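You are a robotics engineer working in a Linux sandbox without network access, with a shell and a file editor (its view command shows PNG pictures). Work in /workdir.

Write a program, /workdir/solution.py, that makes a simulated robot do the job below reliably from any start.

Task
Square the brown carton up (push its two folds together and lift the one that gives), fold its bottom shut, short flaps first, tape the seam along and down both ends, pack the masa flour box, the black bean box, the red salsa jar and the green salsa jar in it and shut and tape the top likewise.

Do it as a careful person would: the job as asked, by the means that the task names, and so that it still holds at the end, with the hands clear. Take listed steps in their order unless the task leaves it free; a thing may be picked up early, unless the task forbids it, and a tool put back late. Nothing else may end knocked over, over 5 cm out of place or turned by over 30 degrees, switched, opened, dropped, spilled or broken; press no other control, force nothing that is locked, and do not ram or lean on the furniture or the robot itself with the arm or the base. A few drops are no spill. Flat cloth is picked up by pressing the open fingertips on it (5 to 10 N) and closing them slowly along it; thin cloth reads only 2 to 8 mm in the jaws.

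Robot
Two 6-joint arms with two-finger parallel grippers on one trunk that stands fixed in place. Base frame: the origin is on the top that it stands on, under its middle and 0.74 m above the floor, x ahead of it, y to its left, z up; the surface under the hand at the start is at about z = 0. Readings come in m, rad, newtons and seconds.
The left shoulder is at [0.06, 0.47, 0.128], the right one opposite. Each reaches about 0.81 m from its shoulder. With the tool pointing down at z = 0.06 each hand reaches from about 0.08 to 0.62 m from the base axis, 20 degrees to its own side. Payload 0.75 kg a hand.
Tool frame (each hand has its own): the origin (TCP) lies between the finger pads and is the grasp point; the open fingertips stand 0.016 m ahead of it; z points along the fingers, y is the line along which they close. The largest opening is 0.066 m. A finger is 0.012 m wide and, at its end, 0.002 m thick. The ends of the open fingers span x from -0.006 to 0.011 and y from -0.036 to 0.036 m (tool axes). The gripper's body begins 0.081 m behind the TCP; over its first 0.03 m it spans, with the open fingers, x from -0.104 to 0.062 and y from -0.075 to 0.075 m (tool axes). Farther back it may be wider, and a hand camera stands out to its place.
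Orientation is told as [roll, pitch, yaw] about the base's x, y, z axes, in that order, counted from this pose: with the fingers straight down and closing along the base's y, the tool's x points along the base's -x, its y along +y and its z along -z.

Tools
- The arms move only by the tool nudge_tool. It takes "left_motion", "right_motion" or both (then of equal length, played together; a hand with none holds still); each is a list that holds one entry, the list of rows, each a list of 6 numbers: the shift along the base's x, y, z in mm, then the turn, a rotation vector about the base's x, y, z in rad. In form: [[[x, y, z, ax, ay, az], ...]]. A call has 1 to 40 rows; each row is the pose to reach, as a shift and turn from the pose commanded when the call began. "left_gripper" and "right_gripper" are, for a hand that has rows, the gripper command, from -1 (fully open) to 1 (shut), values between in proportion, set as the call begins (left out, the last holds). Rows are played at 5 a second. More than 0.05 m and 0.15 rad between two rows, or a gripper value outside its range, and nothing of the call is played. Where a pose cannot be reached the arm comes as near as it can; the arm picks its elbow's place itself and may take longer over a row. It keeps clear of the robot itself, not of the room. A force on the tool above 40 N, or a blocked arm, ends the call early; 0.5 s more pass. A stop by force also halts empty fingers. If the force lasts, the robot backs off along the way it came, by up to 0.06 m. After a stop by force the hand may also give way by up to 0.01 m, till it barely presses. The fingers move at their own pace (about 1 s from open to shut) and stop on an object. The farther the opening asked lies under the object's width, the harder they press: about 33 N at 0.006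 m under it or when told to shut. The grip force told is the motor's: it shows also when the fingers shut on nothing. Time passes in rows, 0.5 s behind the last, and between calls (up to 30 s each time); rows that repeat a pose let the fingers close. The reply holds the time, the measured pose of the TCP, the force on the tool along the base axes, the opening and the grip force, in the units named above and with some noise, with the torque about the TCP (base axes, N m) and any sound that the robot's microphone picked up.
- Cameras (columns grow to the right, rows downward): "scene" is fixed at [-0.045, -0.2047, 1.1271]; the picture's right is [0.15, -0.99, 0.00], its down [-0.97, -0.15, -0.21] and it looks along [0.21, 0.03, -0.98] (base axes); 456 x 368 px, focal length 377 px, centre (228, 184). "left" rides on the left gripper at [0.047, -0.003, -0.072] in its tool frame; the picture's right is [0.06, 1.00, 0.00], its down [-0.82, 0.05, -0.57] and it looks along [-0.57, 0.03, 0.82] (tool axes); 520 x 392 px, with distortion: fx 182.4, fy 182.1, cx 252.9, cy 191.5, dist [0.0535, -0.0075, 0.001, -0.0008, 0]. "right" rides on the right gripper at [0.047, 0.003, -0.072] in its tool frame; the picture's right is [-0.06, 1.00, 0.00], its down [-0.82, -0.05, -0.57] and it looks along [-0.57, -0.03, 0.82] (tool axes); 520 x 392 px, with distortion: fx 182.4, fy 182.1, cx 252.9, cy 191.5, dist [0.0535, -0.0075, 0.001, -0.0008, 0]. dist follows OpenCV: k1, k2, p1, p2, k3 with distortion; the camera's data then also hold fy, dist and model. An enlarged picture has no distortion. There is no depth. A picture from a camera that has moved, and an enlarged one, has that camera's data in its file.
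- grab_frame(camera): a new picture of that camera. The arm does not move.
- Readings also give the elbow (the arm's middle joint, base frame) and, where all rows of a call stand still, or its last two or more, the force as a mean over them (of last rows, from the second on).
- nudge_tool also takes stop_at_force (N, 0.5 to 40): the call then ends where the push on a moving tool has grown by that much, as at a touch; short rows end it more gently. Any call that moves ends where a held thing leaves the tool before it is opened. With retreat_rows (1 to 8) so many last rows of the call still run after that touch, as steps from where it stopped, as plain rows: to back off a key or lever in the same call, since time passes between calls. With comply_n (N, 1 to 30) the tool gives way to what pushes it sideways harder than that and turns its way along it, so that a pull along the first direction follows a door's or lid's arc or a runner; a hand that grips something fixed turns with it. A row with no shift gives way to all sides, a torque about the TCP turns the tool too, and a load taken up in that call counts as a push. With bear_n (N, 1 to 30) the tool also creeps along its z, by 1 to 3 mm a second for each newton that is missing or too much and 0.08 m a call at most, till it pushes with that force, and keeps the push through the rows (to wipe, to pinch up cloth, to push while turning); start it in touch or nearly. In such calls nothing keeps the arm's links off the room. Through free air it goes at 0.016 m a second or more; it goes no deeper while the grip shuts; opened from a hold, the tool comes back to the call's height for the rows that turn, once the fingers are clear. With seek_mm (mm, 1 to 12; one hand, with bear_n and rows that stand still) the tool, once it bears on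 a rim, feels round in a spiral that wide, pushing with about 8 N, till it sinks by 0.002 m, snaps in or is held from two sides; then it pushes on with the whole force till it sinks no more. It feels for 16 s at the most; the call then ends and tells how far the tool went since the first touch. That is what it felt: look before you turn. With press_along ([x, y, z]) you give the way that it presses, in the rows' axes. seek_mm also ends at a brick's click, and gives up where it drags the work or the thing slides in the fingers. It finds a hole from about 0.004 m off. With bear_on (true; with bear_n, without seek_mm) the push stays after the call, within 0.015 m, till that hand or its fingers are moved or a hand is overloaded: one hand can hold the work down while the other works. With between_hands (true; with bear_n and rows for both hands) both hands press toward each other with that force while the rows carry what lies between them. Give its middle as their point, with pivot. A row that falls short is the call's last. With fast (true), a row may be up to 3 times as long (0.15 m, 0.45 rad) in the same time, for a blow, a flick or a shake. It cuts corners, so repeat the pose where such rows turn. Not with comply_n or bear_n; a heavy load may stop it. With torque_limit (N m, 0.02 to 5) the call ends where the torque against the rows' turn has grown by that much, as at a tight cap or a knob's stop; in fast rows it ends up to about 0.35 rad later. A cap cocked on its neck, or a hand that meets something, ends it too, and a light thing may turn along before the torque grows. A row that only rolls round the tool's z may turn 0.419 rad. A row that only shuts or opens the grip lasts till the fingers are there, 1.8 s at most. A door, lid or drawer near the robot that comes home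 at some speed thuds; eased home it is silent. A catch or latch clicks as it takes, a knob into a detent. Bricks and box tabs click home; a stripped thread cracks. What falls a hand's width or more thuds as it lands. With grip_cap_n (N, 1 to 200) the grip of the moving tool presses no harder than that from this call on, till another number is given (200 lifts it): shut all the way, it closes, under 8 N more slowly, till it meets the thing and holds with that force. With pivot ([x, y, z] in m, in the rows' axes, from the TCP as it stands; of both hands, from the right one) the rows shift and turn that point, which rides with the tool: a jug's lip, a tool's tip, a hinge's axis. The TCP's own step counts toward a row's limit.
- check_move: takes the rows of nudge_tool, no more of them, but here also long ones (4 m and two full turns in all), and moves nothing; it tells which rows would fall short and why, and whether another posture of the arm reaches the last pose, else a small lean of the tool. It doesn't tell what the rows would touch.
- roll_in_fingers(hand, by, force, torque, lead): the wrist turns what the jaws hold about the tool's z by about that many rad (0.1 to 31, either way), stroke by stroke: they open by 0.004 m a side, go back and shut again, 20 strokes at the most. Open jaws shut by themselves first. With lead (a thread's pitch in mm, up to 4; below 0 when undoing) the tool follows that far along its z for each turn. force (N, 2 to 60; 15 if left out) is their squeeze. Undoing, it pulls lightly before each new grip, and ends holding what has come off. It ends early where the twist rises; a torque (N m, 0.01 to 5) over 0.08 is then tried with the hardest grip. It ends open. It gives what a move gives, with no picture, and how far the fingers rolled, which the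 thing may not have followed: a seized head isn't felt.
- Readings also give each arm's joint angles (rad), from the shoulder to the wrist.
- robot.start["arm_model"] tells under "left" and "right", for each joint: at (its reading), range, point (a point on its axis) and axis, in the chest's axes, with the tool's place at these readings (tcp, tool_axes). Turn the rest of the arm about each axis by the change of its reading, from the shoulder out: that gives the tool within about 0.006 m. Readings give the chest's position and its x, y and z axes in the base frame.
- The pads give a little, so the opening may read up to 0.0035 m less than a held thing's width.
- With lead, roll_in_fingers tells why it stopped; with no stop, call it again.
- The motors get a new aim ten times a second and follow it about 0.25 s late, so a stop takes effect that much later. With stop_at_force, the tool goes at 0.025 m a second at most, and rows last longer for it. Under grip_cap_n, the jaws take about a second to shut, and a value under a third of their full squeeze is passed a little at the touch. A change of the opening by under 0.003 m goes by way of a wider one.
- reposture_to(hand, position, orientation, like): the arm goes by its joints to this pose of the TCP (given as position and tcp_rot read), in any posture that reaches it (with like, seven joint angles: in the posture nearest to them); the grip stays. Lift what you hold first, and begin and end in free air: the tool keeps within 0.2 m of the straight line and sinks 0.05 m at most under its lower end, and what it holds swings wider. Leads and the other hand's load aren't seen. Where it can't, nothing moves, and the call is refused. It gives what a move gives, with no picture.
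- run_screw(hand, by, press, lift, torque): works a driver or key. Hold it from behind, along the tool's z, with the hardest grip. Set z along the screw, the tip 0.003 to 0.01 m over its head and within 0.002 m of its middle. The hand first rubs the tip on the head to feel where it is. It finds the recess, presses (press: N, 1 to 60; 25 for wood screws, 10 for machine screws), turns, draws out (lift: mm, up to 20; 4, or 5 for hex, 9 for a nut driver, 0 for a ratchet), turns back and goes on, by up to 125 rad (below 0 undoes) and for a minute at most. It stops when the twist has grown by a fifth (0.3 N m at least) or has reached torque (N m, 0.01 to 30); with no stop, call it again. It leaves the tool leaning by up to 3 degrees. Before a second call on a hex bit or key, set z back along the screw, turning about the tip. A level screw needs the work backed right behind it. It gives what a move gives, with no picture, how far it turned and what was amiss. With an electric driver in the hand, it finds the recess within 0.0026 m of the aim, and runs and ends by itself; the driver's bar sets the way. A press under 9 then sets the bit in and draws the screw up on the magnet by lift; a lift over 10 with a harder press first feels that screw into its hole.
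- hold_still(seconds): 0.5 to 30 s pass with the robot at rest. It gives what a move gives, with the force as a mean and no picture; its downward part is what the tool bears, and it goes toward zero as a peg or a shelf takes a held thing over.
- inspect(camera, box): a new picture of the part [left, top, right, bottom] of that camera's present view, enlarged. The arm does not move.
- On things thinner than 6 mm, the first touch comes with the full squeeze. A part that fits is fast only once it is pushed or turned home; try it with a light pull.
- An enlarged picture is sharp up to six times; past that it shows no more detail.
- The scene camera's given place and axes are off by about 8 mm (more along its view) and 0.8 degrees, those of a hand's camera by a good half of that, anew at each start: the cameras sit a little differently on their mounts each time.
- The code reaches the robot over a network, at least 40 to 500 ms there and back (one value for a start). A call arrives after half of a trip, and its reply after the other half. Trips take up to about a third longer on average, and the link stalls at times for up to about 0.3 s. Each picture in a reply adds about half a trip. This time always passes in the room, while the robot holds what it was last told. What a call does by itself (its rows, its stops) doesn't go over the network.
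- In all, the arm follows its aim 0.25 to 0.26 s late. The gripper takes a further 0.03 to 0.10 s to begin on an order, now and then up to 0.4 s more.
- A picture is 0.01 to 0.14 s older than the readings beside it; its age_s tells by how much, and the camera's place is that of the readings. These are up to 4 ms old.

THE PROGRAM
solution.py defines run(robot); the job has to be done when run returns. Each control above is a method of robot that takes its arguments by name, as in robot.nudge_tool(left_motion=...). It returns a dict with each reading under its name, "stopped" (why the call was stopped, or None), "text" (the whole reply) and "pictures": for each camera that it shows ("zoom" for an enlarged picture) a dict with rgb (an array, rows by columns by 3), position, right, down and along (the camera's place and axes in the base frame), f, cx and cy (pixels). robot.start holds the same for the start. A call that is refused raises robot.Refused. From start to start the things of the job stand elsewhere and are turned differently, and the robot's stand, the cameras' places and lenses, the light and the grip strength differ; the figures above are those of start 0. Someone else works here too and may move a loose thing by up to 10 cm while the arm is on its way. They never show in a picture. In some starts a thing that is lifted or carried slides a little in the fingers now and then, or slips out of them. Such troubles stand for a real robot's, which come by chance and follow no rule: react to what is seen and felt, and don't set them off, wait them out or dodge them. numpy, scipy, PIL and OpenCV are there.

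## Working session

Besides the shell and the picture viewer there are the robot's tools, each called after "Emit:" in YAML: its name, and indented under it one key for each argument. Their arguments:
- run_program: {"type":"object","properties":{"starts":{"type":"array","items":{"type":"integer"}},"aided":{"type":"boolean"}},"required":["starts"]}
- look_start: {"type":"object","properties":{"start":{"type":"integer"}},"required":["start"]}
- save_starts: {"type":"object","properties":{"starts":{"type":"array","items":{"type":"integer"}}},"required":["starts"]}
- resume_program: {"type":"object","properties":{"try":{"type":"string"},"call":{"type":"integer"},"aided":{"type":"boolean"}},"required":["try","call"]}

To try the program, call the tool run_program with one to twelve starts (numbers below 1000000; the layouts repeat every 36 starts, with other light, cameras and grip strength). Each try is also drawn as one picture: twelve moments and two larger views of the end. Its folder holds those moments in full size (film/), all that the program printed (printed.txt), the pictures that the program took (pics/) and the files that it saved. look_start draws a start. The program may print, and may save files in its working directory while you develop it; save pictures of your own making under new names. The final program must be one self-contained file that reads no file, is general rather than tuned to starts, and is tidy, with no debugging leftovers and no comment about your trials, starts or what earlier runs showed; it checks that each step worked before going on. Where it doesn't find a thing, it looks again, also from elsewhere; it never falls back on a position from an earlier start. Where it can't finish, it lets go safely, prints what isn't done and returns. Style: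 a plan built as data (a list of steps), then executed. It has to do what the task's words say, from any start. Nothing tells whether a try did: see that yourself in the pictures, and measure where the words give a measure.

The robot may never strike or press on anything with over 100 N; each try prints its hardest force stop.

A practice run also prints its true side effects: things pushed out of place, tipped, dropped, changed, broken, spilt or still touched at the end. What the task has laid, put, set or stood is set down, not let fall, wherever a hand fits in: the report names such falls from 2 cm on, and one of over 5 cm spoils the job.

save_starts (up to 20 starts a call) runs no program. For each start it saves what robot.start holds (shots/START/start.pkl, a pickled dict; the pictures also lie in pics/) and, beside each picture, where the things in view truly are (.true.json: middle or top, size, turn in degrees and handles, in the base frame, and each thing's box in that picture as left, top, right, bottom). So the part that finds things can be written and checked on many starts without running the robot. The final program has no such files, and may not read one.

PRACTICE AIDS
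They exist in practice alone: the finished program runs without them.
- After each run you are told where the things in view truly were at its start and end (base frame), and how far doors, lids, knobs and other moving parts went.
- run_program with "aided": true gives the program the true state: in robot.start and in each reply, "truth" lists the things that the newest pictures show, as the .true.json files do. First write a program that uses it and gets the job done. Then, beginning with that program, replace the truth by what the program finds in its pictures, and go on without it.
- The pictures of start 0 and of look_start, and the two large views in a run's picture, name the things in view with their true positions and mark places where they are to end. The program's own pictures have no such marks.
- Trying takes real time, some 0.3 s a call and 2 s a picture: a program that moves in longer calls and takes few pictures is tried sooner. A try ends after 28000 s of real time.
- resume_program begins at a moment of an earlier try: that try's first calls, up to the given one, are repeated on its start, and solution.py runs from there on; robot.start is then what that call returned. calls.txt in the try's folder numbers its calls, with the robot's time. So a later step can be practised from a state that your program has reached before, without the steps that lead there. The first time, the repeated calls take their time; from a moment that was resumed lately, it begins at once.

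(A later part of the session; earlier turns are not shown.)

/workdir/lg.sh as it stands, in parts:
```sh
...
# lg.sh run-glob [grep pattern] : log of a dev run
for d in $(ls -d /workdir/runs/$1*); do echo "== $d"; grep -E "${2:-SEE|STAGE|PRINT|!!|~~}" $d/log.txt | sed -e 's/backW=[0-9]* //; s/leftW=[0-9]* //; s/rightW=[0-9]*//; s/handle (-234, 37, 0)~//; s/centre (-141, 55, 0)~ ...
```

Emit:
resume_program:
  try: "082_start4"
  call: 209
  aided: true

```text
start 4: the program ran to its end; ended at 389 s after 3 calls; force stops 0; side effects: kit carton left bottom is still touched; kit carton back bottom is still touched; kit carton front bottom is still touched; kit carton right bottom is still touched; picture: runs/084_start4/film.png
truly, at the start (base frame, m): masa flour box middle [0.286, -0.074, 0.038], turned 124.0 degrees; brown carton inside top [0.052, -0.245, 0.079], turned -90.0 degrees; black bean box middle [0.337, -0.205, 0.033], turned -3.0 degrees; red salsa jar middle [0.184, 0.087, 0.036], turned 50.0 degrees; green salsa jar middle [0.148, -0.031, 0.036], turned -75.0 degrees; red tape gun middle [0.315, -0.444, 0.029], turned -86.0 degrees; brown carton back top flap middle [0.186, -0.395, 0.011], turned to 0.0 degrees (shut 90.0, open 0.0); carton leaflet middle [0.531, -0.3, 0.133], turned -90.0 degrees; brown carton front top flap middle [0.186, -0.245, 0.002], turned to 0.0 degrees (shut 90.0, open 0.0); brown carton back wall middle [0.097, -0.395, 0.011], turned to 178.0 degrees (shut 90.0, open 0.0); brown carton left top flap middle [0.182, -0.215, 0.008], turned to 0.0 degrees (shut 90.0, open 0.0); brown carton left wall middle [0.097, -0.215, 0.008], turned to 2.0 degrees (shut 90.0, open 0.0); brown carton back bottom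 flap middle [0.008, -0.395, 0.011], turned to 0.0 degrees (shut 90.0, open 0.0); brown carton front bottom flap middle [0.008, -0.245, 0.002], turned to 0.0 degrees (shut 90.0, open 0.0); brown carton left bottom flap middle [0.012, -0.215, 0.008], turned to 0.0 degrees (shut 90.0, open 0.0)
truly, at the end (base frame, m): brown carton middle [0.209, 0.087, 0.126], turned -158.0 degrees; masa flour box middle [0.448, 0.444, 0.038], turned 176.0 degrees; brown carton inside top [0.238, 0.016, 0.171], turned -158.0 degrees; black bean box middle [0.431, 0.349, 0.033], turned 162.0 degrees; red salsa jar middle [0.411, 0.637, 0.036], turned 151.0 degrees; green salsa jar middle [0.445, 0.544, 0.036], turned 13.0 degrees; brown carton back bottom flap middle [0.255, -0.019, 0.176], turned to 91.1 degrees (shut 90.0, open 0.0); brown carton left bottom flap middle [0.305, 0.042, 0.161], turned to 109.1 degrees (shut 90.0, open 0.0); brown carton back wall middle [0.269, -0.054, 0.126], turned to 88.8 degrees (shut 90.0, open 0.0); brown carton right bottom flap middle [0.174, -0.008, 0.164], turned to 103.2 degrees (shut 90.0, open 0.0); brown carton front bottom flap middle [0.209, 0.089, 0.215], turned to -2.5 degrees (shut 90.0, open 0.0); brown carton left wall middle [0.339, 0.056, 0.126], turned to 91.2 degrees (shut 90.0, open 0.0); brown carton right wall middle [0.14, -0.023, 0.126], turned to 91.2 degrees (shut 90.0, open 0.0); brown carton front top flap middle [0.21, 0.085, 0.038], turned to 3.0 degrees (shut 90.0, open 0.0); brown carton back top flap middle [0.269, -0.053, 0.038], turned to 1.3 degrees (shut 90.0, open 0.0); brown carton right top flap middle [0.14, -0.023, 0.041], turned to 0.1 degrees (shut 90.0, open 0.0)
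truly, parts that move: brown carton back top flap turns from 90 (shut) to 0 (open) degrees: 0 at the start, 0 to 2.5 on the way, 1.3 at the end; brown carton front top flap turns from 90 (shut) to 0 (open) degrees: 0 at the start, 0 to 3 on the way, 3 at the end; brown carton back wall turns from 90 (shut) to 0 (open) degrees: 178 at the start, 86.9 to 178 on the way, 88.8 at the end; brown carton left top flap turns from 90 (shut) to 0 (open) degrees: 0 at the start, 0 to 0 on the way, 0 at the end; brown carton left wall turns from 90 (shut) to 0 (open) degrees: 2 at the start, 2 to 93.1 on the way, 91.2 at the end; brown carton back bottom flap turns from 90 (shut) to 0 (open) degrees: 0 at the start, -0.2 to 91.1 on the way, 91.1 at the end; brown carton front bottom flap turns from 90 (shut) to 0 (open) degrees: 0 at the start, -4.8 to 0.1 on the way, -2.5 at the end; brown carton left bottom flap turns from 90 (shut) to 0 (open) degrees: 0 at the start, 0 to 109.1 on the way, 109.1 at the end
[('back bottom flap', 91), ('left bottom flap', 109), ('back wall', 89), ('right bottom flap', 103), ('front bottom flap', -2), ('left wall', 91), ('right wall', 91), ('front top flap', 3), ('back top flap', 1), ('left top flap', 0)]
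[('back bottom flap', 91), ('left bottom flap', 109), ('back wall', 89), ('right bottom flap', 103), ('front bottom flap', -2), ('left wall', 91), ('right wall', 91), ('front top flap', 3), ('back top flap', 1), ('left top flap', 0)]
[('back bottom flap', 91), ('left bottom flap', 109), ('back wall', 89), ('right bottom flap', 103), ('front bottom flap', -2), ('left wall', 91), ('right wall', 91), ('front top flap', 3), ('back top flap', 1), ('left top flap', 0)]
```

```bash
cd /workdir && grep -B14 -A8 "Could not tape" runs/082_start2/log.txt | sed 's/dev_run\///; s/backW=[0-9]* //; s/leftW=[0-9]* //; s/rightW=[0-9]*//' | cut -c1-220; for s in 2 3 4 5 7 8 9 10; do echo "== $s"; grep -E "DAB|STAGE (7|9|18|20) " runs/082_start$s/log.txt | awk '/STAGE/{printf "\n%s: ", $4; next} {printf "%s%s%s(%d) ", substr($4,1,1), ($5=="True"?"":"!MISS"), ($6>2?"*"$6:""), $7}'; echo; done
```

```text
[657 1286s]     put_gun_back/move R [0.301, -0.522, 0.184] err [-3.4, -0.4, -1.9] F [-5.8, 5.4, -4.1] gap 21.8
[658 1290s]     put_gun_back/move R [0.297, -0.409, 0.027] err [0.6, -0.6, 1.6] F [-0.8, 0.4, 8.2] gap 21.9
[659 1292s]     put_gun_back/release/grip R [0.297, -0.409, 0.025] err [0.2, -0.6, -0.2] F [1.9, 0.7, 3.2] gap 49.8
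[660 1293s]     put_gun_back/move R [0.297, -0.409, 0.105] err [0.4, -0.0, 0.4] F [0.1, -1.0, -3.9] gap 49.8
[661 1293s] SEE see_gun True [0.93, 0.88] cpu 0.1 [0.273, -0.587, -1.516] err at grip [-0.0, 4.4, 0.0] 0.1
[661 1293s] STAGE 20 tape the other end of the top cpu 78 squeeze 0.1
[662 1294s]     carton_views/watch/travel L [0.167, 0.183, 0.309] err [-0.4, -1.5, 0.8] F [-1.6, 3.6, -3.4] gap 65.7
[663 1299s]     carton_views/watch/travel R [0.174, -0.146, 0.312] err [-1.6, -0.8, 1.1] F [1.0, -0.4, -5.6] gap 65.8
[666 1299s] SEE see_carton None [0.98] cpu 1.6 [226.5, 21.5] -158.1 flaps [93, 93, 93, 93] TRUE [225.0, 21.0, 52.0, 21.3] backB=90 backT=90 frontB=90 frontT=90 leftB=90 leftT=90 rightT=90 
[667 1304s]     turn_by_walls/travel_both/travel R [0.357, -0.084, 0.239] err [0.1, 0.6, 1.0] F [-0.3, 1.0, 3.0] gap 0.1
[668 1306s]     travel_both/travel/anchor R [0.348, -0.069, 0.172] err [0.6, -0.3, 0.0] F [-0.5, 2.9, 1.6] gap 0.1
[669 1308s]     turn_by_walls/travel_both/travel R [0.271, -0.092, 0.091] err [-0.3, 0.5, 0.2] F [0.1, 2.0, 2.2] gap 0.1
[670 1312s]     turn_by_walls/travel_both/travel L [0.188, 0.137, 0.09] err [-0.5, 0.9, -1.0] F [0.8, -1.2, 4.4] gap 0.0
[671 1314s]     bring_to_spot/turn_by_walls/move_both L [0.201, 0.114, 0.091] err [-2.4, 9.5, -5.8] F [0.4, -0.9, -1.1] gap 0.0 R [0.26, -0.069, 0.094] err [18.1, -14.5, -0.9] F [0.0, -2.2, 0.8] gap 0.1 !! ['stopped in r
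[671 1314s] PRINT Could not tape the other end of the top: a move ended early (stopped in row 7 (left hand): the force on the tool passed its limit at 40 N (the readings are from after the stop); the commanded pose is no
[672 1315s]     back_off/let_go/anchor R [0.26, -0.069, 0.094] err [1.0, -0.0, 0.0] F [2.5, 0.8, 0.6] gap 0.1
[673 1317s]     let_go/release/grip R [0.271, -0.076, 0.091] err [12.3, -7.2, -2.6] F [5.0, -3.7, -0.3] gap 64.8
[674 1319s]     back_off/let_go/move R [0.261, -0.103, 0.135] err [0.2, 0.5, 0.7] F [5.0, 5.4, -2.8] gap 65.4
[675 1320s]     back_off/let_go/anchor L [0.2, 0.114, 0.092] err [-0.4, 0.1, 0.4] F [3.4, -4.1, -0.8] gap 0.0
[676 1322s]     let_go/release/grip L [0.201, 0.114, 0.092] err [0.6, 0.1, 0.4] F [1.1, 1.6, 0.8] gap 65.7
[677 1324s]     back_off/let_go/move L [0.197, 0.148, 0.131] err [-0.1, -0.3, -0.1] F [2.3, -5.6, -1.5] gap 65.7
[678 1326s]     back_off/rest/travel R [0.39, -0.16, 0.208] err [-0.4, 0.0, -0.1] F [0.2, -0.4, -1.3] gap 65.4
[679 1327s]     rest/travel/anchor R [0.438, -0.275, 0.254] err [-0.2, -0.2, 0.4] F [-0.9, -0.1, -4.2] gap 65.4
== 2

7: t(2) t(2) t(2) t(2) t(2) t(1) t(1) t(1) t(1) t(1) t(0) t(0) w(1) w(1) w(1) 
9: t(1) t(1) w(1) w(1) w(1) 
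18: t(1) t(1) t(1) t(1) t(1) t(1) t(1) t(1) t(0) t(0) t(0) t(0) w(0) w(0) w(0) 
20: t(0) t(0) w(0) w(0) w(0) 
== 3

7: t*5(1) t(1) t(1) t(1) t(1) t(1) t(1) t(1) t(0) t(0) t(0) t(0) w(1) w(2) w(2) 
9: t(1) t(1) w(2) w(2) w(3) 
18: t(1) t(1) t(1) t(1) t(1) t(2) t(1) t(1) t(0) t(0) t(0) t(-1) w(2) w(1) w(1) 
20: t(0) t(0) w(1) w(1) w(1) 
== 4

7: t(4) t(4) t(4) t(4) t(4) t(5) t(4) t(3) t(3) t(3) t(3) t(2) w(2) w(2) w(3) 
9: t(2) t(3) w(2) w(2) w(2) 
18: t(2) t(2) t(2) t(2) t(2) t(3) t(2) t(2) t(2) t(1) t(1) t(1) w(1) w(1) w(2) 
20: t(2) t(1) w(2) w(2) w(2) 
== 5

7: t(3) t(3) t(3) t(2) t(2) t(2) t(2) t(2) t(2) t(1) t(1) t(1) w(1) w(1) w(1) 
9: t(2) t(1) w(1) w(1) w(1) 
18: t(2) t(2) t(2) t(2) t(2) t(2) t(2) t(1) t(1) t(1) t(0) t(0) w(0) w(0) w(0) 
20: t(3) t(3) w(3) w(2) w(2) 
== 7

7: t(12) t(12) t(12) t(12) t(12) t(13) t(12) t(12) t(11) t(10) t(9) t(8) w(10) w(11) w(11) 
9: t(2) t(1) w(2) w(2) w(2) 
18: t(3) t(3) t(3) t(3) t(3) t(4) t(3) t(2) t(2) t(1) t(0) t(0) w(1) w(1) w(1) 
20: t(1) t(0) w(0) w(0) w(0) 
== 8

7: t(8) t(8) t(8) t(8) t(7) t(8) t(8) t(7) t(7) t(7) t(6) t(6) w(5) w(5) w(5) 
9: t(2) t(2) w(1) w(1) w(1) 
18: t(4) t(4) t(4) t(4) t(3) t(4) t(3) t(3) t(3) t(3) t(3) t(2) w(2) w(2) w(2) 
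20: t(3) t(3) w(2) w(2) w(2) 
== 9

7: t(3) t(3) t(2) t(2) t(2) t(3) t(2) t(2) t(1) t(1) t(1) t(0) w(2) w(3) w(3) 
9: t(2) t(2) w(2) w(3) w(3) 
18: t(2) t(2) t(1) t(1) t(1) t(2) t(1) t(1) t(0) t(0) t(0) t(0) w(1) w(1) w(1) 
20: t(0) t(0) w(0) w(0) w(0) 
== 10

7: t(2) t(2) t(2) t(2) t(2) t(2) t(2) t(2) t(1) t(1) t(1) t(0) w(0) w(1) w(1) 
9: t(7) t(7) w(5) w(5) w(5) 
18: t(4) t(4) t(4) t(4) t(4) t(4) t(4) t(4) t(3) t(3) t(2) t(1) w(2) w(2) w(2) 
20: t(0) t(0) w(0) w(0) w(0) 
```

```bash
cd /workdir && cat dev/steps.py
```

```text
# ---- Hand poses at the work ----

def slant(d, dip):
    """Tool axes with the fingers along the level direction d, dipped by some degrees, and closing level."""
    c, s = np.cos(rad(dip)), np.sin(rad(dip))
    return aim(c * d - s * Z, -s * d - c * Z)


def tips(p, R):
    """The tool pose that has p midway between the fingertips."""
    return pose(p - R @ vec(0.0035, 0, 0.017), R)


def finger(p, R, d, gap=OPEN):
    """The tool pose that has the tip of the finger on the side of d at p."""
    return tips(p - R[:, 1] * np.sign(R[:, 1] @ d) * (gap / 2 + 0.001), R)


def on_wall(p, R, d):
    """The tool pose whose fingertips touch a wall at p with their leading corners, coming along d."""
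    return tips(p - d * 0.005 * abs(R[:, 0] @ d), R)


def clamp(job, middle, axis, half, turns, force=0.0):
    """Poses of both hands that hold the carton between them along an axis that points to the left."""
    pair = []
    for arm, d, R in zip((job.left, job.right), (-axis, axis), turns):
        pair.append(arm.pressing(on_wall(middle - d * half, R, d), force * d))
    return pair


# ---- Clearing the table and packing ----

PARKS = [SHOULDER['left'] * (1, 1, 0) + 0.38 * heading(a) for a in (0.46, 0.2, -0.06, -0.32)]
# Where each of the goods goes in the carton, and the side that the hand camera is on then.
SEATS = {MASA: (-0.05, -0.021, -X), BEANS: (0.052, -0.019, -X), RED_JAR: (-0.044, 0.039, Y), GREEN_JAR: (0.044, 0.039, Y)}


def best_grip(job, arm, name, depths, tilts):
    """The grip on one of the goods, as a tool pose in its frame, that leaves the most room; and that room."""
    space, place, options = job.space(arm, (name, 'table')), job.places[name], [(-1, None)]
    for turn in np.arange(0, 2 * np.pi, np.pi / 12 if name in JARS else np.pi):
        for depth in depths:
            for tilt in tilts:
                grip = pose((0, 0, GOODS[name][1][2] - depth), rz(turn) @ DOWN @ ry(-tilt))
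                joints = [ik(arm.side, shift(place @ grip, up * Z)) for up in (0, 0.075)]
                if min(margin(q) for q in joints) > 0.12 and min(q[2] for q in joints) > 0.4:
                    room = min(0.008, *(space.gaps(q).min() for q in joints))
                    options.append((room - 0.012 * tilt - 0.2 * (depths[0] - depth) - 0.001 * abs(joints[0][5]), grip))
    return max(options, key=lambda option: option[0])


def pick(job, arm, name, depths, tilts):
    """Looks at one of the goods from above and grips it; returns the grip."""
    size = GOODS[name][1]
    for _ in range(4):
        before, grip = job.places[name], best_grip(job, arm, name, depths, tilts)[1]
        if grip is None:
            raise Trouble('the %s is out of reach' % name)
        job.travel(arm, shift(before @ grip, 0.075 * Z), before @ grip, gap=OPEN)
        if not job.see_good(arm, name):
            job.survey_goods(before[:3, 3])
        elif apart(job.places[name], before)[0] < 0.012:
            break
    else:
        raise Trouble('the %s is not where it was' % name)
    if name in JARS:
        job.places[name][:3, :3] = before[:3, :3]
    hold = arm.took = job.places[name] @ grip
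    job.move(arm, shift(hold, 0.045 * Z))
    job.settle(arm)
    job.move(arm, hold, speed=0.08)
    if arm.T[2, 3] - hold[2, 3] > 0.008:
        raise Trouble('the fingers came down on something by the %s' % name)
    job.grip(arm, 0)
    check_held(arm, name)
    job.forget(name)
    hull = [(x * (size[0] / 2 - 0.024), 0, z, 0.03) for x in (-1, 1) for z in (0.026, size[2] - 0.022)]
    arm.load = np.array([(*at(inv(grip), ball[:3]), ball[3]) for ball in hull])
    arm.holds, arm.burden = name, vec(0, 0, 0.03, 0.2)
    return grip


def check_held(arm, name):
    if abs(arm.gap + 0.002 - GOODS[name][1][1]) > 0.007:
        raise Trouble('the %s is not between the fingers' % name)


def release(job, arm, gap):
    arm.holds, arm.load, arm.burden = None, None, np.zeros(4)
    job.grip(arm, gap)


def carry(job, arm, name, to):
    """Sets one of the goods down elsewhere, carrying it low."""
    grip = pick(job, arm, name, (0.02, 0.004), (0, 0.25, 0.5))
    place = pose(to, rz(bearing(to - SHOULDER[arm.side]) - bearing(-grip[:3, 0])))
    job.move(arm, shift(arm.aimed, 0.02 * Z), speed=0.08)
    job.travel(arm, shift(place @ grip, 0.02 * Z), place @ grip)
    check_held(arm, name)
    job.move(arm, place @ grip, speed=0.05)
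    release(job, arm, OPEN)
    job.note_good(name, ground(place))
    job.move(arm, shift(place @ grip, 0.075 * Z))
    if not job.see_good(arm, name):
        raise Trouble('the %s does not stand where it was put' % name)


def survey(job):
    """Finds the goods, the tape gun and the flat carton."""
    job.search('one of the things', vec(0.27, -0.1, 0), lambda views: len(views) > 2 and
               job.find_goods(views) and job.find_gun(views) and job.find_blank(views))
    job.gun_home = job.places['gun']
    job.forget('unseen things')


def clear_table(job):
    """Parks the goods at the left; the right hand first passes over what the left one cannot reach."""
    def room(p, but=None):
        return min(np.linalg.norm(job.places[name][:3, 3] - p) for name in GOODS if name != but)

    def rating(arm, name):
        return best_grip(job, arm, name, (0.02, 0.004), (0, 0.25, 0.5))[0]

    job.recount_goods()
    for _ in range(2 * len(GOODS)):
        waiting = [name for name in GOODS if job.places[name][0, 3] < 0.3 or job.places[name][1, 3] < 0.31]
        if not waiting:
            return
        job.travel(job.right, REST['right'])
        name = max(waiting, key=lambda name: rating(job.left, name) + 0.03 * job.places[name][1, 3])
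        if rating(job.left, name) < -0.02:
            name = max(waiting, key=lambda name: rating(job.right, name))
            job.travel(job.left, REST['left'])
            between = [vec(x, y, 0) for x in (0.22, 0.17, 0.27) for y in (0.02, 0.06, -0.02)]
            carry(job, job.right, name, max(between, key=lambda p: min(room(p, name), 0.13)))
            job.travel(job.right, REST['right'])
        carry(job, job.left, name, max(PARKS, key=lambda p: min(room(p, name), 0.085)))
    raise Trouble('the table could not be cleared')


def pack(job, name):
    """Lowers one of the goods into its seat in the carton, and looks that it stands there."""
    arm, (x, y, side), size, C = job.left, SEATS[name], GOODS[name][1], job.carton
    foot = at(C, (x, y, -0.045))
    seat = pose(foot + (size[2] - 0.002) * Z, C[:3, :3] @ aim(-Z, side))
    way = [pose(at(C, (0.6 * x, 0.1, 0.195)), rot(C[:3, 0], rad(-15)) @ seat[:3, :3]),
           shift(seat, 0.105 * Z + 0.02 * C[:3, 1]), shift(seat, 0.08 * Z)]

    def is_in():
        job.move(arm, way[1])
        found = job.see_packed(name, foot)
        job.move(arm, way[0])
        return found

    if name not in job.pieces:
        job.travel(arm, *way, gap=OPEN)
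        if is_in():
            return
    job.recount_goods()
    job.travel(job.right, REST['right'])
    pick(job, arm, name, (0.002,), (0,))
    job.move(arm, shift(arm.aimed, 0.1 * Z), speed=0.1)
    job.travel(arm, *way, seat)
    job.move(arm, *way[1:], speed=0.1)
    job.settle(arm)
    check_held(arm, name)
    job.move(arm, seat, speed=0.06)
    if arm.T[2, 3] - seat[2, 3] > 0.025:
        job.move(arm, *way[::-1], speed=0.1)
        raise Trouble('the %s does not go down into the carton' % name)
    release(job, arm, size[1] + 0.005)
    job.move(arm, way[2])
    job.grip(arm, OPEN)
    if not is_in():
        raise Trouble('the %s does not stand in the carton' % name)


# ---- Making up the carton ----

BLANK_SPOT = vec(0.215, 0.06, 0)


def slide_path(job, start, goal):
    """Places (x, y, turn) through which the flat carton can slide without meeting anything."""
    posts = [(0, 0, 0.058)] + [(*at(job.places['gun'], ball[:3])[:2], ball[3] + 0.004) for ball in GUN_BALLS]
    sheet = job.boxes['leaflet'][0]
    posts += [(*at(sheet, (x, 0.133 / -sheet[2, 1], -0.03))[:2], 0.02) for x in np.linspace(-0.21, 0.21, 8)]
    posts, weights = np.array(posts), np.r_[30, [8] * len(GUN_BALLS), [30] * 8]
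    n = int(np.linalg.norm((goal - start) * (1, 1, 0.25)) / 0.025) + 2

    def misfit(x):
        way = np.vstack([start, x.reshape(-1, 3), goal])
        out = [np.diff(way, axis=0) * (1, 1, 0.25), np.diff(way, 2, axis=0) * (1, 1, 0.25)]
        for place in way[1:-1]:
            d = abs(at(inv(flat(place)), posts * (1, 1, 0)))[:, :2] - (0.126, 0.181)
            out.append((np.linalg.norm(d.clip(0), axis=1) + d.max(1).clip(None, 0) - posts[:, 2]).clip(None, 0) * weights)
        return np.concatenate([part.ravel() for part in out])

    t = np.linspace(0, 1, n + 1)[1:-1, None]
    first = start + (goal - start) * t ** (0.4, 1.3, 1)
    return np.vstack([start, least_squares(misfit, first.ravel(), max_nfev=40).x.reshape(-1, 3), goal])


def slide_to_middle(job):
    """Presses the right fingertips on the flat carton and draws it in front of the robot, looking after each stretch."""
    arm = job.right
    for _ in range(9):
        if not job.find_blank(job.carton_views(job.pieces['carton'], [] if job.blank[1] < -0.1 else job.arms.values())):
            job.search('the flat carton', job.places['carton'][:3, 3], job.find_blank)
        there = (abs(job.blank - BLANK_SPOT)[:2] < (0.018, 0.03)).all()
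        if there and -0.35 < job.blank[2] < 0.18:
            return
        # The carton turns only while it slides, so one that lies askew is first drawn back.
        goal = BLANK_SPOT - (0, 0.1 * there, 0)
        touch = tips(vec(0, np.interp(job.blank[1], (-0.3, 0), (0.09, -0.05)), 0.0105), aim(-Z, -Y))
        way = [x for x in slide_path(job, job.blank, goal)[:10] if (flat(x) @ touch)[1, 3] < 0.04]
        poses = [flat(x) @ touch for x in way]
        job.travel(job.left, REST['left'])
        job.travel(arm, shift(poses[0], 0.06 * Z), *poses, gap=OPEN)
        if not job.still_there(arm, 'carton'):
            job.rest()
            continue
        job.move(arm, shift(poses[0], 0.01 * Z), arm.pressing(poses[0], -8 * Z), speed=0.06)
        job.move(arm, *[arm.pressing(T, -8 * Z + 3 * unit(T[:3, 3] - S[:3, 3])) for S, T in zip(poses, poses[1:])], speed=0.07)
        job.move(arm, shift(arm.T, 0.05 * Z), speed=0.08)
        job.blank = way[-1]
        job.note('carton', flat(way[-1]), blank_shape(way[-1]), flat(way[-1]), (0.126, 0.181, 0.011, 0))
        job.travel(arm, REST['right'])
    raise Trouble('the flat carton did not slide into place')


def square_up(job):
    """Pushes the two folds together with a fingertip each, lifts the right one, and bends the creases past square."""
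    left, right = job.left, job.right
    for height in (0.0115, 0.013, 0.01, 0.0115):
        B = flat(job.blank)
        f, s = B[:3, 0], B[:3, 1]
        turns = [aim(d * np.cos(rad(dip)) - Z * np.sin(rad(dip)), -f) for d, dip in ((-s, 45), (s, 60))]
        errors = np.zeros(2)

        def at_left(y, z):
            return finger(at(B, (0, y, z + errors[0])), turns[0], s, 0.012)

        def at_right(y, z):
            return finger(at(B, (0, y, z + errors[1])), turns[1], -s)

        def on_arc(angle, radius):
            return at_right(-0.03 - radius * np.cos(rad(angle)), 0.0037 + radius * np.sin(rad(angle)))

        def outside(z):
            return at_left(0.195, z), at_right(-0.195, z)

        job.travel_both([outside(0.04), outside(0)], (0.012, OPEN))
        job.move_both(outside(0.008), speed=0.08)
        job.settle(left, right)
        job.move_both([arm.pressing(T, -7 * Z) for arm, T in zip((left, right), outside(-0.002))], speed=0.03)
        errors += [arm.T[2, 3] - T[2, 3] for arm, T in zip((left, right), outside(0.0007))]
        job.move_both(outside(0.008), (at_left(0.19, 0.003), at_right(-0.19, height)), speed=0.03)
        job.settle(left, right, within=0.0007, tries=3)
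        job.move_both((at_left(0.176, 0.003), at_right(-0.175, height)), speed=0.03)
        arc = [on_arc(angle, 0.145) for angle in (8, 14, 20, 26, 31)]
        job.move(right, *arc, speed=0.05)
        # A fold that does not give holds the finger back.
        if (right.aimed - right.T)[:3, 3] @ s < 0.014:
            arc += [on_arc(*a) for a in ((38, 0.145), (45, 0.145), (60, 0.144), (70, 0.141), (80, 0.136), (88, 0.124), (93, 0.118))]
            job.move(right, *arc[5:], speed=0.05)
            guess = vec(*at(B, 0.075 * Y)[:2], job.blank[2], np.pi / 2)
            if job.find_tube(job.carton_views(tube_shape(guess), []) + [job.look(side, tube_shape(guess)) for side in SIDES], guess):
                break
        job.move(right, *arc[::-1], at_right(-0.18, height), speed=0.06)
        job.move_both(outside(0.012), outside(0.06), speed=0.06)
        slide_to_middle(job)
    else:
        raise Trouble('the fold does not give')
    job.move(left, shift(left.aimed, 0.03 * s + 0.01 * Z), shift(left.aimed, 0.06 * s + 0.07 * Z))
    job.travel(left, REST['left'])
    beyond = [shift(on_arc(a, 0.15 - 0.036 / np.sin(rad(a))), -0.003 * s) for a in (105, 115, 125)]
    job.move(right, *beyond, speed=0.05)
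    job.move(right, *beyond[1::-1], on_arc(90, 0.14), on_arc(70, 0.17), on_arc(50, 0.19), speed=0.08)
    job.note_tube(guess - (0, 0.03, 0, 0.12))


def stand_up(job):
    """Holds the tube by its short walls and stands it on its top flaps."""
    if not job.find_tube(job.carton_views(job.pieces['carton'], job.arms.values()), job.tube):
        raise Trouble('the carton is not open')
    T, angle = flat(job.tube), job.tube[3]
    middle, yaw = at(T, CARD * Z + 0.075 * vec(0, -np.cos(angle), np.sin(angle))), job.tube[2] + np.pi / 2
    spot, across = vec(*SPOT[:2], ON_FLAPS), rad(80)

    def held(p, yaw, roll, half=0.106, force=6):
        u = heading(yaw)
        Q = rot(u, rad(roll))
        return clamp(job, p + 0.035 * Q[:, 2], u, half, [Q @ aim(d, -Z) for d in (-u, u)], force)

    way = [held(middle + 0.02 * Z, yaw, 0, 0.145, 0), held(middle, yaw, 0, 0.13, 0), held(middle, yaw, 0),
           held(middle + 0.07 * Z, yaw, 0), *[held(spot + 0.045 * Z, across, roll) for roll in (30, 60, 90)],
           held(spot, across, 90), held(spot, across, 90, 0.145, 0)]
    job.travel_both(way)
    job.move_both(way[1])
    job.settle(job.left, job.right)
    job.move_both(way[2], speed=0.04)
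    job.move_both(*way[3:-2], speed=0.1)
    job.move_both(*way[-2:], speed=0.05)
    job.note_carton(pose(spot, rz(across)), (0, 0, 0, 0))


def crease_short_flaps(job):
    """Folds the short flaps right in once, from both sides, so that they stay half shut."""
    C = job.carton

    def pushed(angle, dip):
        return [C @ tips(on_flap(name, angle, 0.05, 0.005), slant(FLAPS[name][0], dip)) for name in ('far', 'near')]

    way = [pushed(-40, 25)] + [pushed(angle, 35 + 0.2 * angle) for angle in np.linspace(-10, 105, 9)]
    job.travel_both([[shift(T, -0.02 * T[:3, 2]) for T in way[0]]] + way)
    job.move_both(*way, speed=0.08)
    job.move_both(*way[::-1])
    job.note_carton(C, (50, 50, 0, 0))


def turn_by_walls(job, to_go):
    """Holds the standing carton by two walls and takes it to its spot, turning it by up to about a quarter of the way round."""
    start, level = vec(*job.carton[:2, 3], SPOT[2] + to_go), job.carton[2, 3]
    quarters = max(0, np.ceil((to_go - rad(100)) / rad(90)))
    start[2] -= quarters * rad(90)
    half = 0.076 if quarters % 2 else 0.106
    dip, gap, height, lift, force = (0, OPEN, 0.005, 0.012, 6) if level == ON_FLAPS else (rad(30), 0, 0.03, 0.004, 9)

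    def held(t, up=0.0, wide=0.0):
        x = start + (SPOT - start) * t * (1, 1, 1.045)
        way = heading(np.interp(x[2], rad((23, 80, 113)), rad((58, 80, 95))))
        turns = [aim(d * np.cos(dip) - Z * np.sin(dip), np.cross(Z, way)) for d in (-way, way)]
        return clamp(job, vec(x[0], x[1], level + height + up), heading(x[2]), half + wide, turns, 0 if wide else force)

    way = [held(0, 0, 0.03), held(0), *[held(t, lift) for t in np.linspace(0, 1, 9)], held(1), held(1, 0, 0.024)]
    job.travel_both(way, (gap, gap))
    job.move_both(way[1], speed=0.04)
    job.move_both(*way[2:-2], speed=0.06, spin=0.25)
    job.move_both(*way[-2:], speed=0.05)
    job.note_carton(flat(SPOT + (0, 0, quarters * rad(90)), level), job.flaps.values())


def bring_to_spot(job, slack=1.0):
    """Looks at the standing carton, and turns and shifts it until it stands on its spot."""
    for i in range(5):
        job.see_carton()
        off = ground(job.carton) - SPOT
        off[2] = (off[2] + rad(30)) % (2 * np.pi) - rad(30)
        if (abs(off) < vec(0.01, 0.012, rad(4)) * (slack + 0.3 * i)).all():
            return
        turn_by_walls(job, off[2])
    raise Trouble('the carton does not stay on its spot')
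```

```bash
cd /workdir && for s in 2 3 7 8 10; do echo "== $s"; sed -n '/STAGE 20/,/locate_gun/p' runs/082_start$s/log.txt | grep -E "turn_by_walls/move_both|see_carton" | sed 's/bring_to_spot\/turn_by_walls\/move_both//; s/backW=[0-9]* //; s/ gap [0-9.]*//g; s/backB.*//' | cut -c1-170; done; sed -n '/class Arm/,/^class Rig/p' dev/rig.py
```

```text
== 2
[666 1299s] SEE see_carton None [0.98] cpu 1.6 [226.5, 21.5] -158.1 flaps [93, 93, 93, 93] TRUE [225.0, 21.0, 52.0, 21.3] 
[671 1314s]      L [0.201, 0.114, 0.091] err [-2.4, 9.5, -5.8] F [0.4, -0.9, -1.1] R [0.26, -0.069, 0.094] err [18.1, -14.5, -0.9] F [0.0, -2.2, 0.8] !! ['stopped in row 
[686 1339s] SEE see_carton None [0.98] cpu 1.6 [235.4, 15.4] -152.2 flaps [93, 93, 93, 93] TRUE [234.0, 15.0, 52.0, 26.8] 
[693 1358s]      L [0.203, 0.102, 0.094] err [-4.1, 5.9, -2.6] F [-11.9, 31.2, 10.7] R [0.277, -0.072, 0.091] err [21.8, -16.2, -2.5] F [-1.6, -28.8, 10.1]
[694 1362s]      L [0.318, 0.056, 0.094] err [34.9, 18.0, -0.2] F [3.5, 12.0, 0.9] R [0.153, -0.028, 0.091] err [-20.9, 0.7, -7.2] F [-7.4, -13.3, 0.1]
[695 1364s]      L [0.337, 0.059, 0.09] err [0.6, -0.2, -0.5] F [-8.1, 5.0, 1.0] R [0.126, -0.032, 0.093] err [0.4, 0.2, 1.7] F [0.4, 6.3, -4.3]
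[704 1378s] SEE see_carton None [0.98] cpu 1.6 [233.5, 12.7] 113.8 flaps [93, 93, 93, 93] TRUE [232.5, 13.0, 52.0, -66.6] 
[709 1394s]      L [0.193, 0.129, 0.095] err [-3.2, 6.6, -2.1] F [-13.8, 33.8, 15.7] R [0.284, -0.103, 0.091] err [20.6, -14.3, -2.3] F [-2.7, -25.5, 8.9]
[710 1398s]      L [0.346, 0.066, 0.095] err [34.3, 20.1, 0.2] F [2.7, 11.5, 1.2] R [0.124, -0.038, 0.09] err [-20.2, -0.5, -7.2] F [-6.8, -12.9, -2.7]
[711 1400s]      L [0.365, 0.069, 0.09] err [0.7, 0.5, -1.1] F [-7.2, 4.6, 1.8] R [0.098, -0.043, 0.092] err [0.5, -0.3, 0.6] F [0.8, 5.5, -4.1]
[718 1411s] SEE see_carton None [0.98] cpu 2.0 [234.1, 12.9] 23.4 flaps [93, 93, 93, 93] TRUE [233.0, 12.5, 52.0, 22.2] 
== 3
[617 1152s] SEE see_carton None [0.97] cpu 1.6 [233.3, 28.6] -156.4 flaps [90, 93, 93, 93] TRUE [231.0, 28.0, 52.0, 23.2] 
[622 1166s]      L [0.205, 0.117, 0.096] err [-3.0, 6.6, -1.4] F [-11.8, 30.9, 11.8] R [0.263, -0.058, 0.092] err [13.5, -11.8, -2.0] F [-5.3, -28.2, 8.8]
[623 1171s]      L [0.318, 0.057, 0.095] err [34.6, 19.0, 0.6] F [3.4, 14.0, 3.2] R [0.155, -0.03, 0.093] err [-18.2, -0.9, -5.5] F [-6.6, -14.9, 1.1]
[624 1173s]      L [0.337, 0.06, 0.091] err [0.9, 0.6, 0.1] F [-4.2, 3.9, 2.1] R [0.128, -0.033, 0.091] err [2.7, 0.1, 0.0] F [-1.2, 7.9, -1.7]
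[631 1183s] SEE see_carton None [0.96] cpu 2.3 [235.3, 14.4] 117.6 flaps [91, 93, 93, 91] TRUE [234.5, 14.5, 52.0, -62.4] 
[636 1199s]      L [0.189, 0.127, 0.095] err [-4.1, 5.6, -1.6] F [-9.6, 25.6, 11.2] R [0.288, -0.097, 0.091] err [17.8, -13.3, -2.4] F [-2.1, -21.0, 6.5]
[637 1204s]      L [0.346, 0.066, 0.095] err [34.2, 20.0, 0.4] F [2.1, 10.6, 1.5] R [0.125, -0.038, 0.091] err [-19.3, -0.1, -6.6] F [-5.5, -12.9, -0.4]
[638 1206s]      L [0.364, 0.068, 0.091] err [-0.8, 0.0, 0.0] F [-8.1, 3.9, 1.6] R [0.098, -0.043, 0.091] err [0.9, -1.0, 0.4] F [-1.1, 7.1, -4.8]
[645 1216s] SEE see_carton None [0.97] cpu 1.6 [236.1, 15.3] 24.2 flaps [92, 93, 93, 93] TRUE [234.5, 13.5, 52.0, 24.0] 
== 7
[699 1472s] SEE see_carton None [0.97] cpu 1.7 [228.1, 13.4] -159.1 flaps [92, 91, 93, 88] TRUE [229.0, 13.0, 52.0, 20.3] 
[704 1487s]      L [0.203, 0.104, 0.095] err [-2.5, 7.2, -2.0] F [-12.3, 34.4, 13.8] R [0.256, -0.075, 0.092] err [13.4, -12.0, -2.3] F [-4.8, -30.2, 10.3]
[705 1492s]      L [0.318, 0.057, 0.095] err [35.2, 18.6, 0.5] F [1.7, 13.5, 2.7] R [0.154, -0.029, 0.092] err [-19.5, 0.1, -6.6] F [-7.4, -15.1, 1.6]
[706 1494s]      L [0.336, 0.06, 0.091] err [-0.1, 0.8, -0.0] F [-8.3, 4.8, 0.7] R [0.126, -0.034, 0.09] err [0.1, -1.4, -0.6] F [-0.8, 4.0, -4.3]
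[713 1505s] SEE see_carton None [0.97] cpu 2.4 [235.4, 9.3] 115.5 flaps [93, 93, 93, 93] TRUE [235.0, 8.0, 52.0, -65.1] 
[718 1522s]      L [0.191, 0.124, 0.095] err [-4.8, 6.4, -2.3] F [-11.9, 29.2, 8.8] R [0.287, -0.104, 0.093] err [18.8, -13.6, -1.0] F [-2.4, -22.5, 5.2]
[719 1527s]      L [0.346, 0.065, 0.095] err [34.2, 19.5, 0.2] F [2.6, 10.7, 1.8] R [0.124, -0.038, 0.091] err [-20.4, 0.3, -6.2] F [-7.1, -11.8, -0.1]
[720 1529s]      L [0.365, 0.069, 0.091] err [0.5, 0.4, -0.3] F [-8.5, 4.7, 1.0] R [0.098, -0.043, 0.09] err [0.7, -0.9, -0.5] F [-0.2, 6.7, -2.6]
[727 1540s] SEE see_carton None [0.98] cpu 2.5 [232.4, 10.6] 22.7 flaps [93, 93, 91, 93] TRUE [233.0, 9.5, 52.0, 21.8] 
== 8
[696 1272s] SEE see_carton None [0.98] cpu 1.4 [234.0, 18.6] -156.4 flaps [90, 91, 93, 89] TRUE [233.0, 19.0, 52.0, 23.2] 
[701 1286s]      L [0.206, 0.108, 0.095] err [-3.0, 7.7, -2.2] F [-13.1, 33.3, 11.4] R [0.266, -0.07, 0.092] err [15.7, -13.9, -2.6] F [-4.4, -27.9, 7.5]
[702 1291s]      L [0.319, 0.056, 0.095] err [35.7, 18.0, 0.9] F [4.3, 14.0, 2.9] R [0.153, -0.029, 0.092] err [-20.2, -0.1, -6.6] F [-7.5, -14.0, 1.1]
[703 1293s]      L [0.338, 0.06, 0.091] err [1.2, 0.8, -0.3] F [-5.2, 4.2, 1.1] R [0.127, -0.034, 0.091] err [1.6, -1.6, 0.3] F [0.8, 6.8, -2.9]
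[710 1302s] SEE see_carton None [0.98] cpu 1.7 [234.6, 12.2] 114.9 flaps [90, 91, 93, 91] TRUE [233.5, 12.5, 52.0, -65.5] 
[715 1318s]      L [0.193, 0.126, 0.095] err [-3.2, 5.3, -2.3] F [-13.8, 30.5, 11.7] R [0.287, -0.104, 0.091] err [20.4, -15.3, -2.8] F [-1.3, -24.5, 8.7]
[716 1322s]      L [0.346, 0.067, 0.095] err [34.3, 21.1, 0.7] F [2.8, 11.3, 1.7] R [0.124, -0.039, 0.09] err [-20.5, -1.5, -7.1] F [-6.2, -12.1, -1.2]
[717 1324s]      L [0.365, 0.07, 0.091] err [0.6, 0.9, -0.3] F [-8.6, 5.3, 0.9] R [0.099, -0.044, 0.09] err [1.7, -1.1, -0.7] F [-0.6, 7.6, -3.6]
[724 1335s] SEE see_carton None [0.98] cpu 2.0 [234.4, 13.6] 23.4 flaps [90, 93, 91, 90] TRUE [233.5, 13.0, 52.0, 23.1] 
== 10
[733 1366s] SEE see_carton None [0.97] cpu 1.4 [227.8, 20.8] -157.1 flaps [90, 91, 93, 93] TRUE [222.5, 20.5, 52.0, 22.8] 
[738 1381s]      L [0.199, 0.11, 0.095] err [-4.0, 7.0, -2.2] F [-13.5, 33.2, 11.3] R [0.258, -0.067, 0.092] err [13.9, -12.3, -2.4] F [-5.6, -28.3, 8.2]
[739 1385s]      L [0.317, 0.057, 0.094] err [34.1, 18.4, 0.1] F [2.7, 13.0, 1.1] R [0.154, -0.029, 0.092] err [-19.2, 0.2, -6.5] F [-7.6, -13.5, 1.3]
[740 1388s]      L [0.335, 0.059, 0.092] err [-1.1, -0.4, 1.3] F [-7.8, 6.0, 0.4] R [0.126, -0.034, 0.091] err [0.4, -0.8, -0.1] F [0.0, 6.9, -4.2]
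[747 1397s] SEE see_carton None [0.97] cpu 2.1 [233.8, 12.2] 115.4 flaps [91, 91, 93, 92] TRUE [229.0, 11.5, 52.0, -64.5] 
[752 1413s]      L [0.189, 0.126, 0.095] err [-5.5, 5.2, -1.6] F [-12.7, 31.7, 14.3] R [0.285, -0.102, 0.093] err [18.5, -13.8, -0.8] F [-2.2, -22.5, 6.1]
[753 1417s]      L [0.345, 0.065, 0.095] err [33.3, 19.3, 0.6] F [3.2, 12.3, 2.0] R [0.124, -0.038, 0.092] err [-20.5, 0.4, -5.4] F [-6.5, -12.4, 0.7]
[754 1419s]      L [0.366, 0.069, 0.091] err [0.7, 0.7, -0.2] F [-7.7, 4.9, 1.6] R [0.098, -0.043, 0.091] err [0.7, -1.0, -0.0] F [-0.3, 5.4, -3.5]
[761 1429s] SEE see_carton None [0.97] cpu 1.8 [233.6, 12.2] 22.9 flaps [91, 91, 93, 93] TRUE [228.0, 11.5, 52.0, 22.7] 
class Arm:
    """What is known of one arm. Joint angles and poses are the true ones, after calibration."""

    def __init__(self, side, reading):
        self.side = side
        self.offset = np.zeros(6)
        self.lens = np.eye(4)
        self.lean = np.zeros(6)
        self.trim = np.zeros(6)
        self.holds = self.took = self.load = None
        self.burden = np.zeros(4)
        self.take(reading)
        self.resync()

    def take(self, reading):
        self.raw = np.delete(reading[self.side + '_joint angles'], 2) * SIGN[self.side]
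        turn = Rot.from_euler('xyz', reading[self.side + '_tcp_rot']).as_matrix() @ DOWN
        self.told = pose(reading[self.side + '_position'], turn)
        self.gap = reading[self.side + '_finger_gap']
        self.squeeze = reading[self.side + '_grasp_force']
        self.force = np.array(reading[self.side + '_wrist_force'])

    def sag(self, q):
        """How far the soft joints hang beyond their command; the burden is a place on the tool and a share of the hand's weight."""
        T, points, axes = chain(self.side, q)
        levers = (0.37 * vec(0, 1, 0, 0, 0, 0)[:, None] * (points[2] - points) + 0.21 * vec(0, 1, 1, 0, 0, 0)[:, None] * (points[3] - points)
                  + at(T, vec(-0.015, 0, -0.125)) - points + self.burden[3] * (at(T, self.burden[:3]) - points))
        return -np.cross(axes, levers)[:, 2] * GIVE

    def resync(self):
        """After a stop the command is the pose that the arm stands in."""
        self.cmd, self.goal, self.anchored = self.told, self.q, False
        self.lean, self.trim = np.zeros(6), np.zeros(6)

    @property
    def q(self):
        return self.raw + self.offset

    @property
    def T(self):
        return fk(self.side, self.q) @ inv(fk(self.side, self.raw)) @ self.told

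    @property
    def aimed(self):
        return fk(self.side, self.goal)

    def solve(self, poses, near=None):
        """Joint angles along a path of poses."""
        out, q = [], self.goal if near is None else near
        for T in poses:
            q = ik(self.side, T, q)
            if margin(None if q is None else q - self.offset) < 0.01:
                raise Trouble('the %s arm cannot reach %s' % (self.side, np.round(T[:3, 3], 3)))
            out.append(q)
        return out

    def pressing(self, T, force, point=(0, 0, 0.017)):
        """The pose to aim at so that the tool, held up at T, pushes with this force at one of its points."""
        q = ik(self.side, T, self.goal)
        if q is None:
            return T
        _, points, axes = chain(self.side, q)
        return fk(self.side, q + np.cross(axes, at(T, point) - points) @ force / STIFFNESS)

    def swing(self, corners):
        """Joint angles along straight lines in joint space."""
        out = []
        for start, end in zip([self.goal] + corners, corners):
            P = [fk(self.side, q) for q in np.linspace(start, end, 11)]
            d, a = np.max([apart(A, B) for A, B in zip(P, P[1:])], 0) * 10
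            n = int(max(d / 0.042, a / 0.135, np.abs(end - start).max() / 0.17)) + 1
            out += list(np.linspace(start, end, n + 1)[1:])
        return out

    def commands(self, joints):
        """Poses to command so that the joints, soft and sticky, pass through these angles."""
        out = []
        for q in joints:
            sag = self.sag(q)
            friction = FRICTION + LOAD_FRICTION * abs(sag)
            self.lean = np.clip(self.lean + 5 * (q - self.goal) / friction, -1, 1)
            self.goal = q
            out.append(fk(self.side, q - self.offset - sag + self.lean * friction + self.trim))
        return out


class Rig:
```

```bash
cd /workdir && cat dev/plan.py; grep -B12 -A14 "Could not pack" runs/082_start3/log.txt | sed 's/dev_run\///; s/backW=[0-9]* //; s/leftW=[0-9]* //; s/rightW=[0-9]*//' | cut -c1-190
```

```text
# ---- The plan ----

def lay_down(job, arm):
    """Puts what a hand still holds back where it was taken from."""
    name = arm.holds
    if name == 'gun' and arm.gap > 0.01:
        put_gun_back(job)
    elif name in GOODS and arm.gap > 0.01:
        job.travel(arm, shift(arm.took, 0.03 * Z), arm.took)
        job.move(arm, arm.took, speed=0.05)
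        job.note_good(name, ground(job.places[name]))


def let_go(job, arm):
    """Opens a hand and takes it a little way clear, by the first way that works."""
    if arm.holds == 'gun':
        job.gun_dropped = True
        job.note_gun(job.places['gun'])
    with suppress(Trouble):
        job.anchor(arm, arm.q)
    release(job, arm, OPEN)
    away = heading(bearing(arm.T[:3, 3] - job.other(arm).T[:3, 3]))
    for by in (0.02 * Z - 0.04 * arm.T[:3, 2], 0.01 * Z + 0.03 * away, 0.04 * Z):
        with suppress(Trouble):
            return job.move(arm, shift(arm.aimed, by), speed=0.08)


def back_off(job):
    """Lays down what the hands hold and takes them clear of the work."""
    for step, *args in [(step, arm) for step in (lay_down, let_go) for arm in (job.right, job.left)] + [(Job.rest,)]:
        try:
            step(job, *args)
        except Exception as trouble:
            print('While backing off: %s.' % trouble)
    job.pressed = False


def sealing(side):
    """The stages that shut and tape the side of the carton that is up; each end is taped while it faces the robot."""
    take_gun = [(locate_gun,), (raise_gun,)]
    return [
        Stage('shut the ' + side, [(bring_to_spot,), (fold_short_flaps,), (fold_long_flaps,), (hold_seam,)]),
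        Stage('tape the %s seam and one end' % side, [(hold_seam,), *take_gun, (tape_seam,), (tape_near_end,)]),
        Stage('put the tape gun back', [(put_gun_back,), (swap_ends,)]),
        Stage('tape the other end of the ' + side, [(bring_to_spot,), (press_seam, 0.07), *take_gun, (overlap,), (tape_near_end,)]),
        Stage('put the tape gun back', [(put_gun_back,)]),
    ]


# A stage is a list of steps with their arguments. After trouble the hands back off and the stage begins again.
Stage = namedtuple('Stage', 'what steps')
PLAN = [
    Stage('calibrate the arms and cameras', [(calibrate,)]),
    Stage('find the things', [(survey,)]),
    Stage('clear the table', [(clear_table,)]),
    Stage('square the carton up', [(slide_to_middle,), (square_up,)]),
    Stage('stand the carton on its top', [(stand_up,)]),
    Stage('crease the short bottom flaps', [(Job.see_carton,), (crease_short_flaps,)]),
    *sealing('bottom'),
    Stage('turn the carton over', [(bring_to_spot,), (turn_over,)]),
    Stage('open the top', [(bring_to_spot,), (open_wide,)]),
    *[Stage('pack the ' + name, [(pack, name)]) for name in GOODS],
    *sealing('top'),
    Stage('take the hands clear', [(Job.rest,)]),
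]
ATTEMPTS = 5


def perform(job, stage):
    """Runs one stage; False if it fails every time."""
    for _ in range(ATTEMPTS):
        try:
            for step, *args in stage.steps:
                step(job, *args)
            return True
        except Exception as trouble:
            print('Could not %s: %s.' % (stage.what, trouble))
        back_off(job)
    return False


def run(robot):
    job = Job(robot)
    for i, stage in enumerate(PLAN):
        if not perform(job, stage):
            print('Not done: %s.' % '; '.join(later.what for later in PLAN[i:]))
            return
    print('The carton is packed and taped.')
[469 897s]     pack/move L [0.179, 0.045, 0.158] err [0.2, -0.4, 1.0] F [-0.6, -0.7, -4.1] gap 59.1
[470 899s]     pack/grip L [0.179, 0.045, 0.16] err [0.5, -0.8, 2.6] F [-0.3, -1.1, -3.1] gap 66.0
[471 900s]     pack/is_in/move L [0.172, 0.063, 0.185] err [0.5, -0.6, 2.3] F [3.0, -9.3, 1.6] gap 66.0
[472 900s] SEE see_packed True [0.81] cpu 0.1 red salsa jar true off [3.7, 0.7, -0.5] tilt 0
[473 901s]     pack/is_in/move L [0.172, 0.107, 0.25] err [-0.8, -1.9, 2.6] F [1.2, -6.7, 4.0] gap 66.0
[473 901s] STAGE 16 pack the green salsa jar cpu 56 squeeze 0.1
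[474 905s]     pack/pick/travel L [0.435, 0.549, 0.144] err [1.1, 0.2, -0.6] F [-2.8, -1.8, 0.7] gap 66.0
[475 905s] SEE see_good True [0.99] cpu 0.1 green [0.433, 0.549, 1.354] err [-5.7, 2.6] 0.0
[476 906s]     pack/pick/move L [0.434, 0.549, 0.117] err [0.9, 0.2, 1.9] F [0.6, 0.6, 3.0] gap 66.0
[477 907s]     pack/pick/settle L [0.434, 0.549, 0.115] err [0.4, 0.0, 0.2] F [0.4, -0.3, 2.4] gap 66.0
[478 908s]     pack/pick/move L [0.432, 0.549, 0.07] err [-0.9, 0.4, 0.1] F [1.3, 0.6, 3.0] gap 66.0
[479 910s]     pack/pick/grip L [0.432, 0.549, 0.068] err [-1.7, 0.1, -2.3] F [-2.8, -0.8, 1.2] gap 0.0
[479 910s] PRINT Could not pack the green salsa jar: the green salsa jar is not between the fingers.
[480 911s]     back_off/let_go/anchor R [0.217, -0.414, 0.258] err [-0.2, -0.8, 0.6] F [2.5, 3.5, 3.8] gap 65.9
[481 912s]     let_go/release/grip R [0.217, -0.414, 0.258] err [-0.3, -0.8, 0.5] F [2.1, 2.0, 3.8] gap 65.9
[482 914s]     back_off/let_go/move R [0.211, -0.416, 0.318] err [0.4, -0.7, 0.9] F [-1.9, -2.2, -5.2] gap 65.9
[483 915s]     back_off/let_go/anchor L [0.431, 0.548, 0.067] err [-0.6, -0.5, -1.5] F [2.7, -1.5, 2.9] gap 0.0
[483 915s]    ~~ let_go/release/grip left {'green salsa jar': -27}
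[484 917s]     let_go/release/grip L [0.43, 0.549, 0.066] err [-2.1, 0.4, -1.9] F [-2.6, 0.0, 1.1] gap 65.4
[484 917s]    ~~ back_off/let_go/move left {'green salsa jar': -12}
[485 919s]     back_off/let_go/move L [0.432, 0.549, 0.128] err [-0.1, 0.3, 0.4] F [0.4, -0.7, -4.9] gap 65.4
[486 920s]     back_off/rest/travel R [0.221, -0.412, 0.26] err [1.1, -0.3, 2.6] F [2.2, 3.6, 4.6] gap 65.9
[487 922s]     back_off/rest/travel L [0.253, 0.352, 0.271] err [-1.4, 1.1, 1.5] F [4.3, -2.5, 2.9] gap 65.4
[488 925s]     pack/pick/travel L [0.436, 0.55, 0.144] err [3.1, 1.0, -0.6] F [-7.5, -1.4, -1.9] gap 65.4
[490 925s] SEE see_good False [0.0, 0.0] cpu 0.2 green [0.433, 0.549, 1.246] err [-31.7, 66.6] 0.0
[491 928s]     survey_goods/search/travel L [0.253, 0.35, 0.27] err [-0.6, -0.9, 0.5] F [3.7, -2.2, 2.8] gap 65.4
[493 930s]     survey_goods/search/travel L [0.42, 0.451, 0.3] err [0.5, 1.0, -0.1] F [-7.3, 0.7, -5.2] gap 65.4
```

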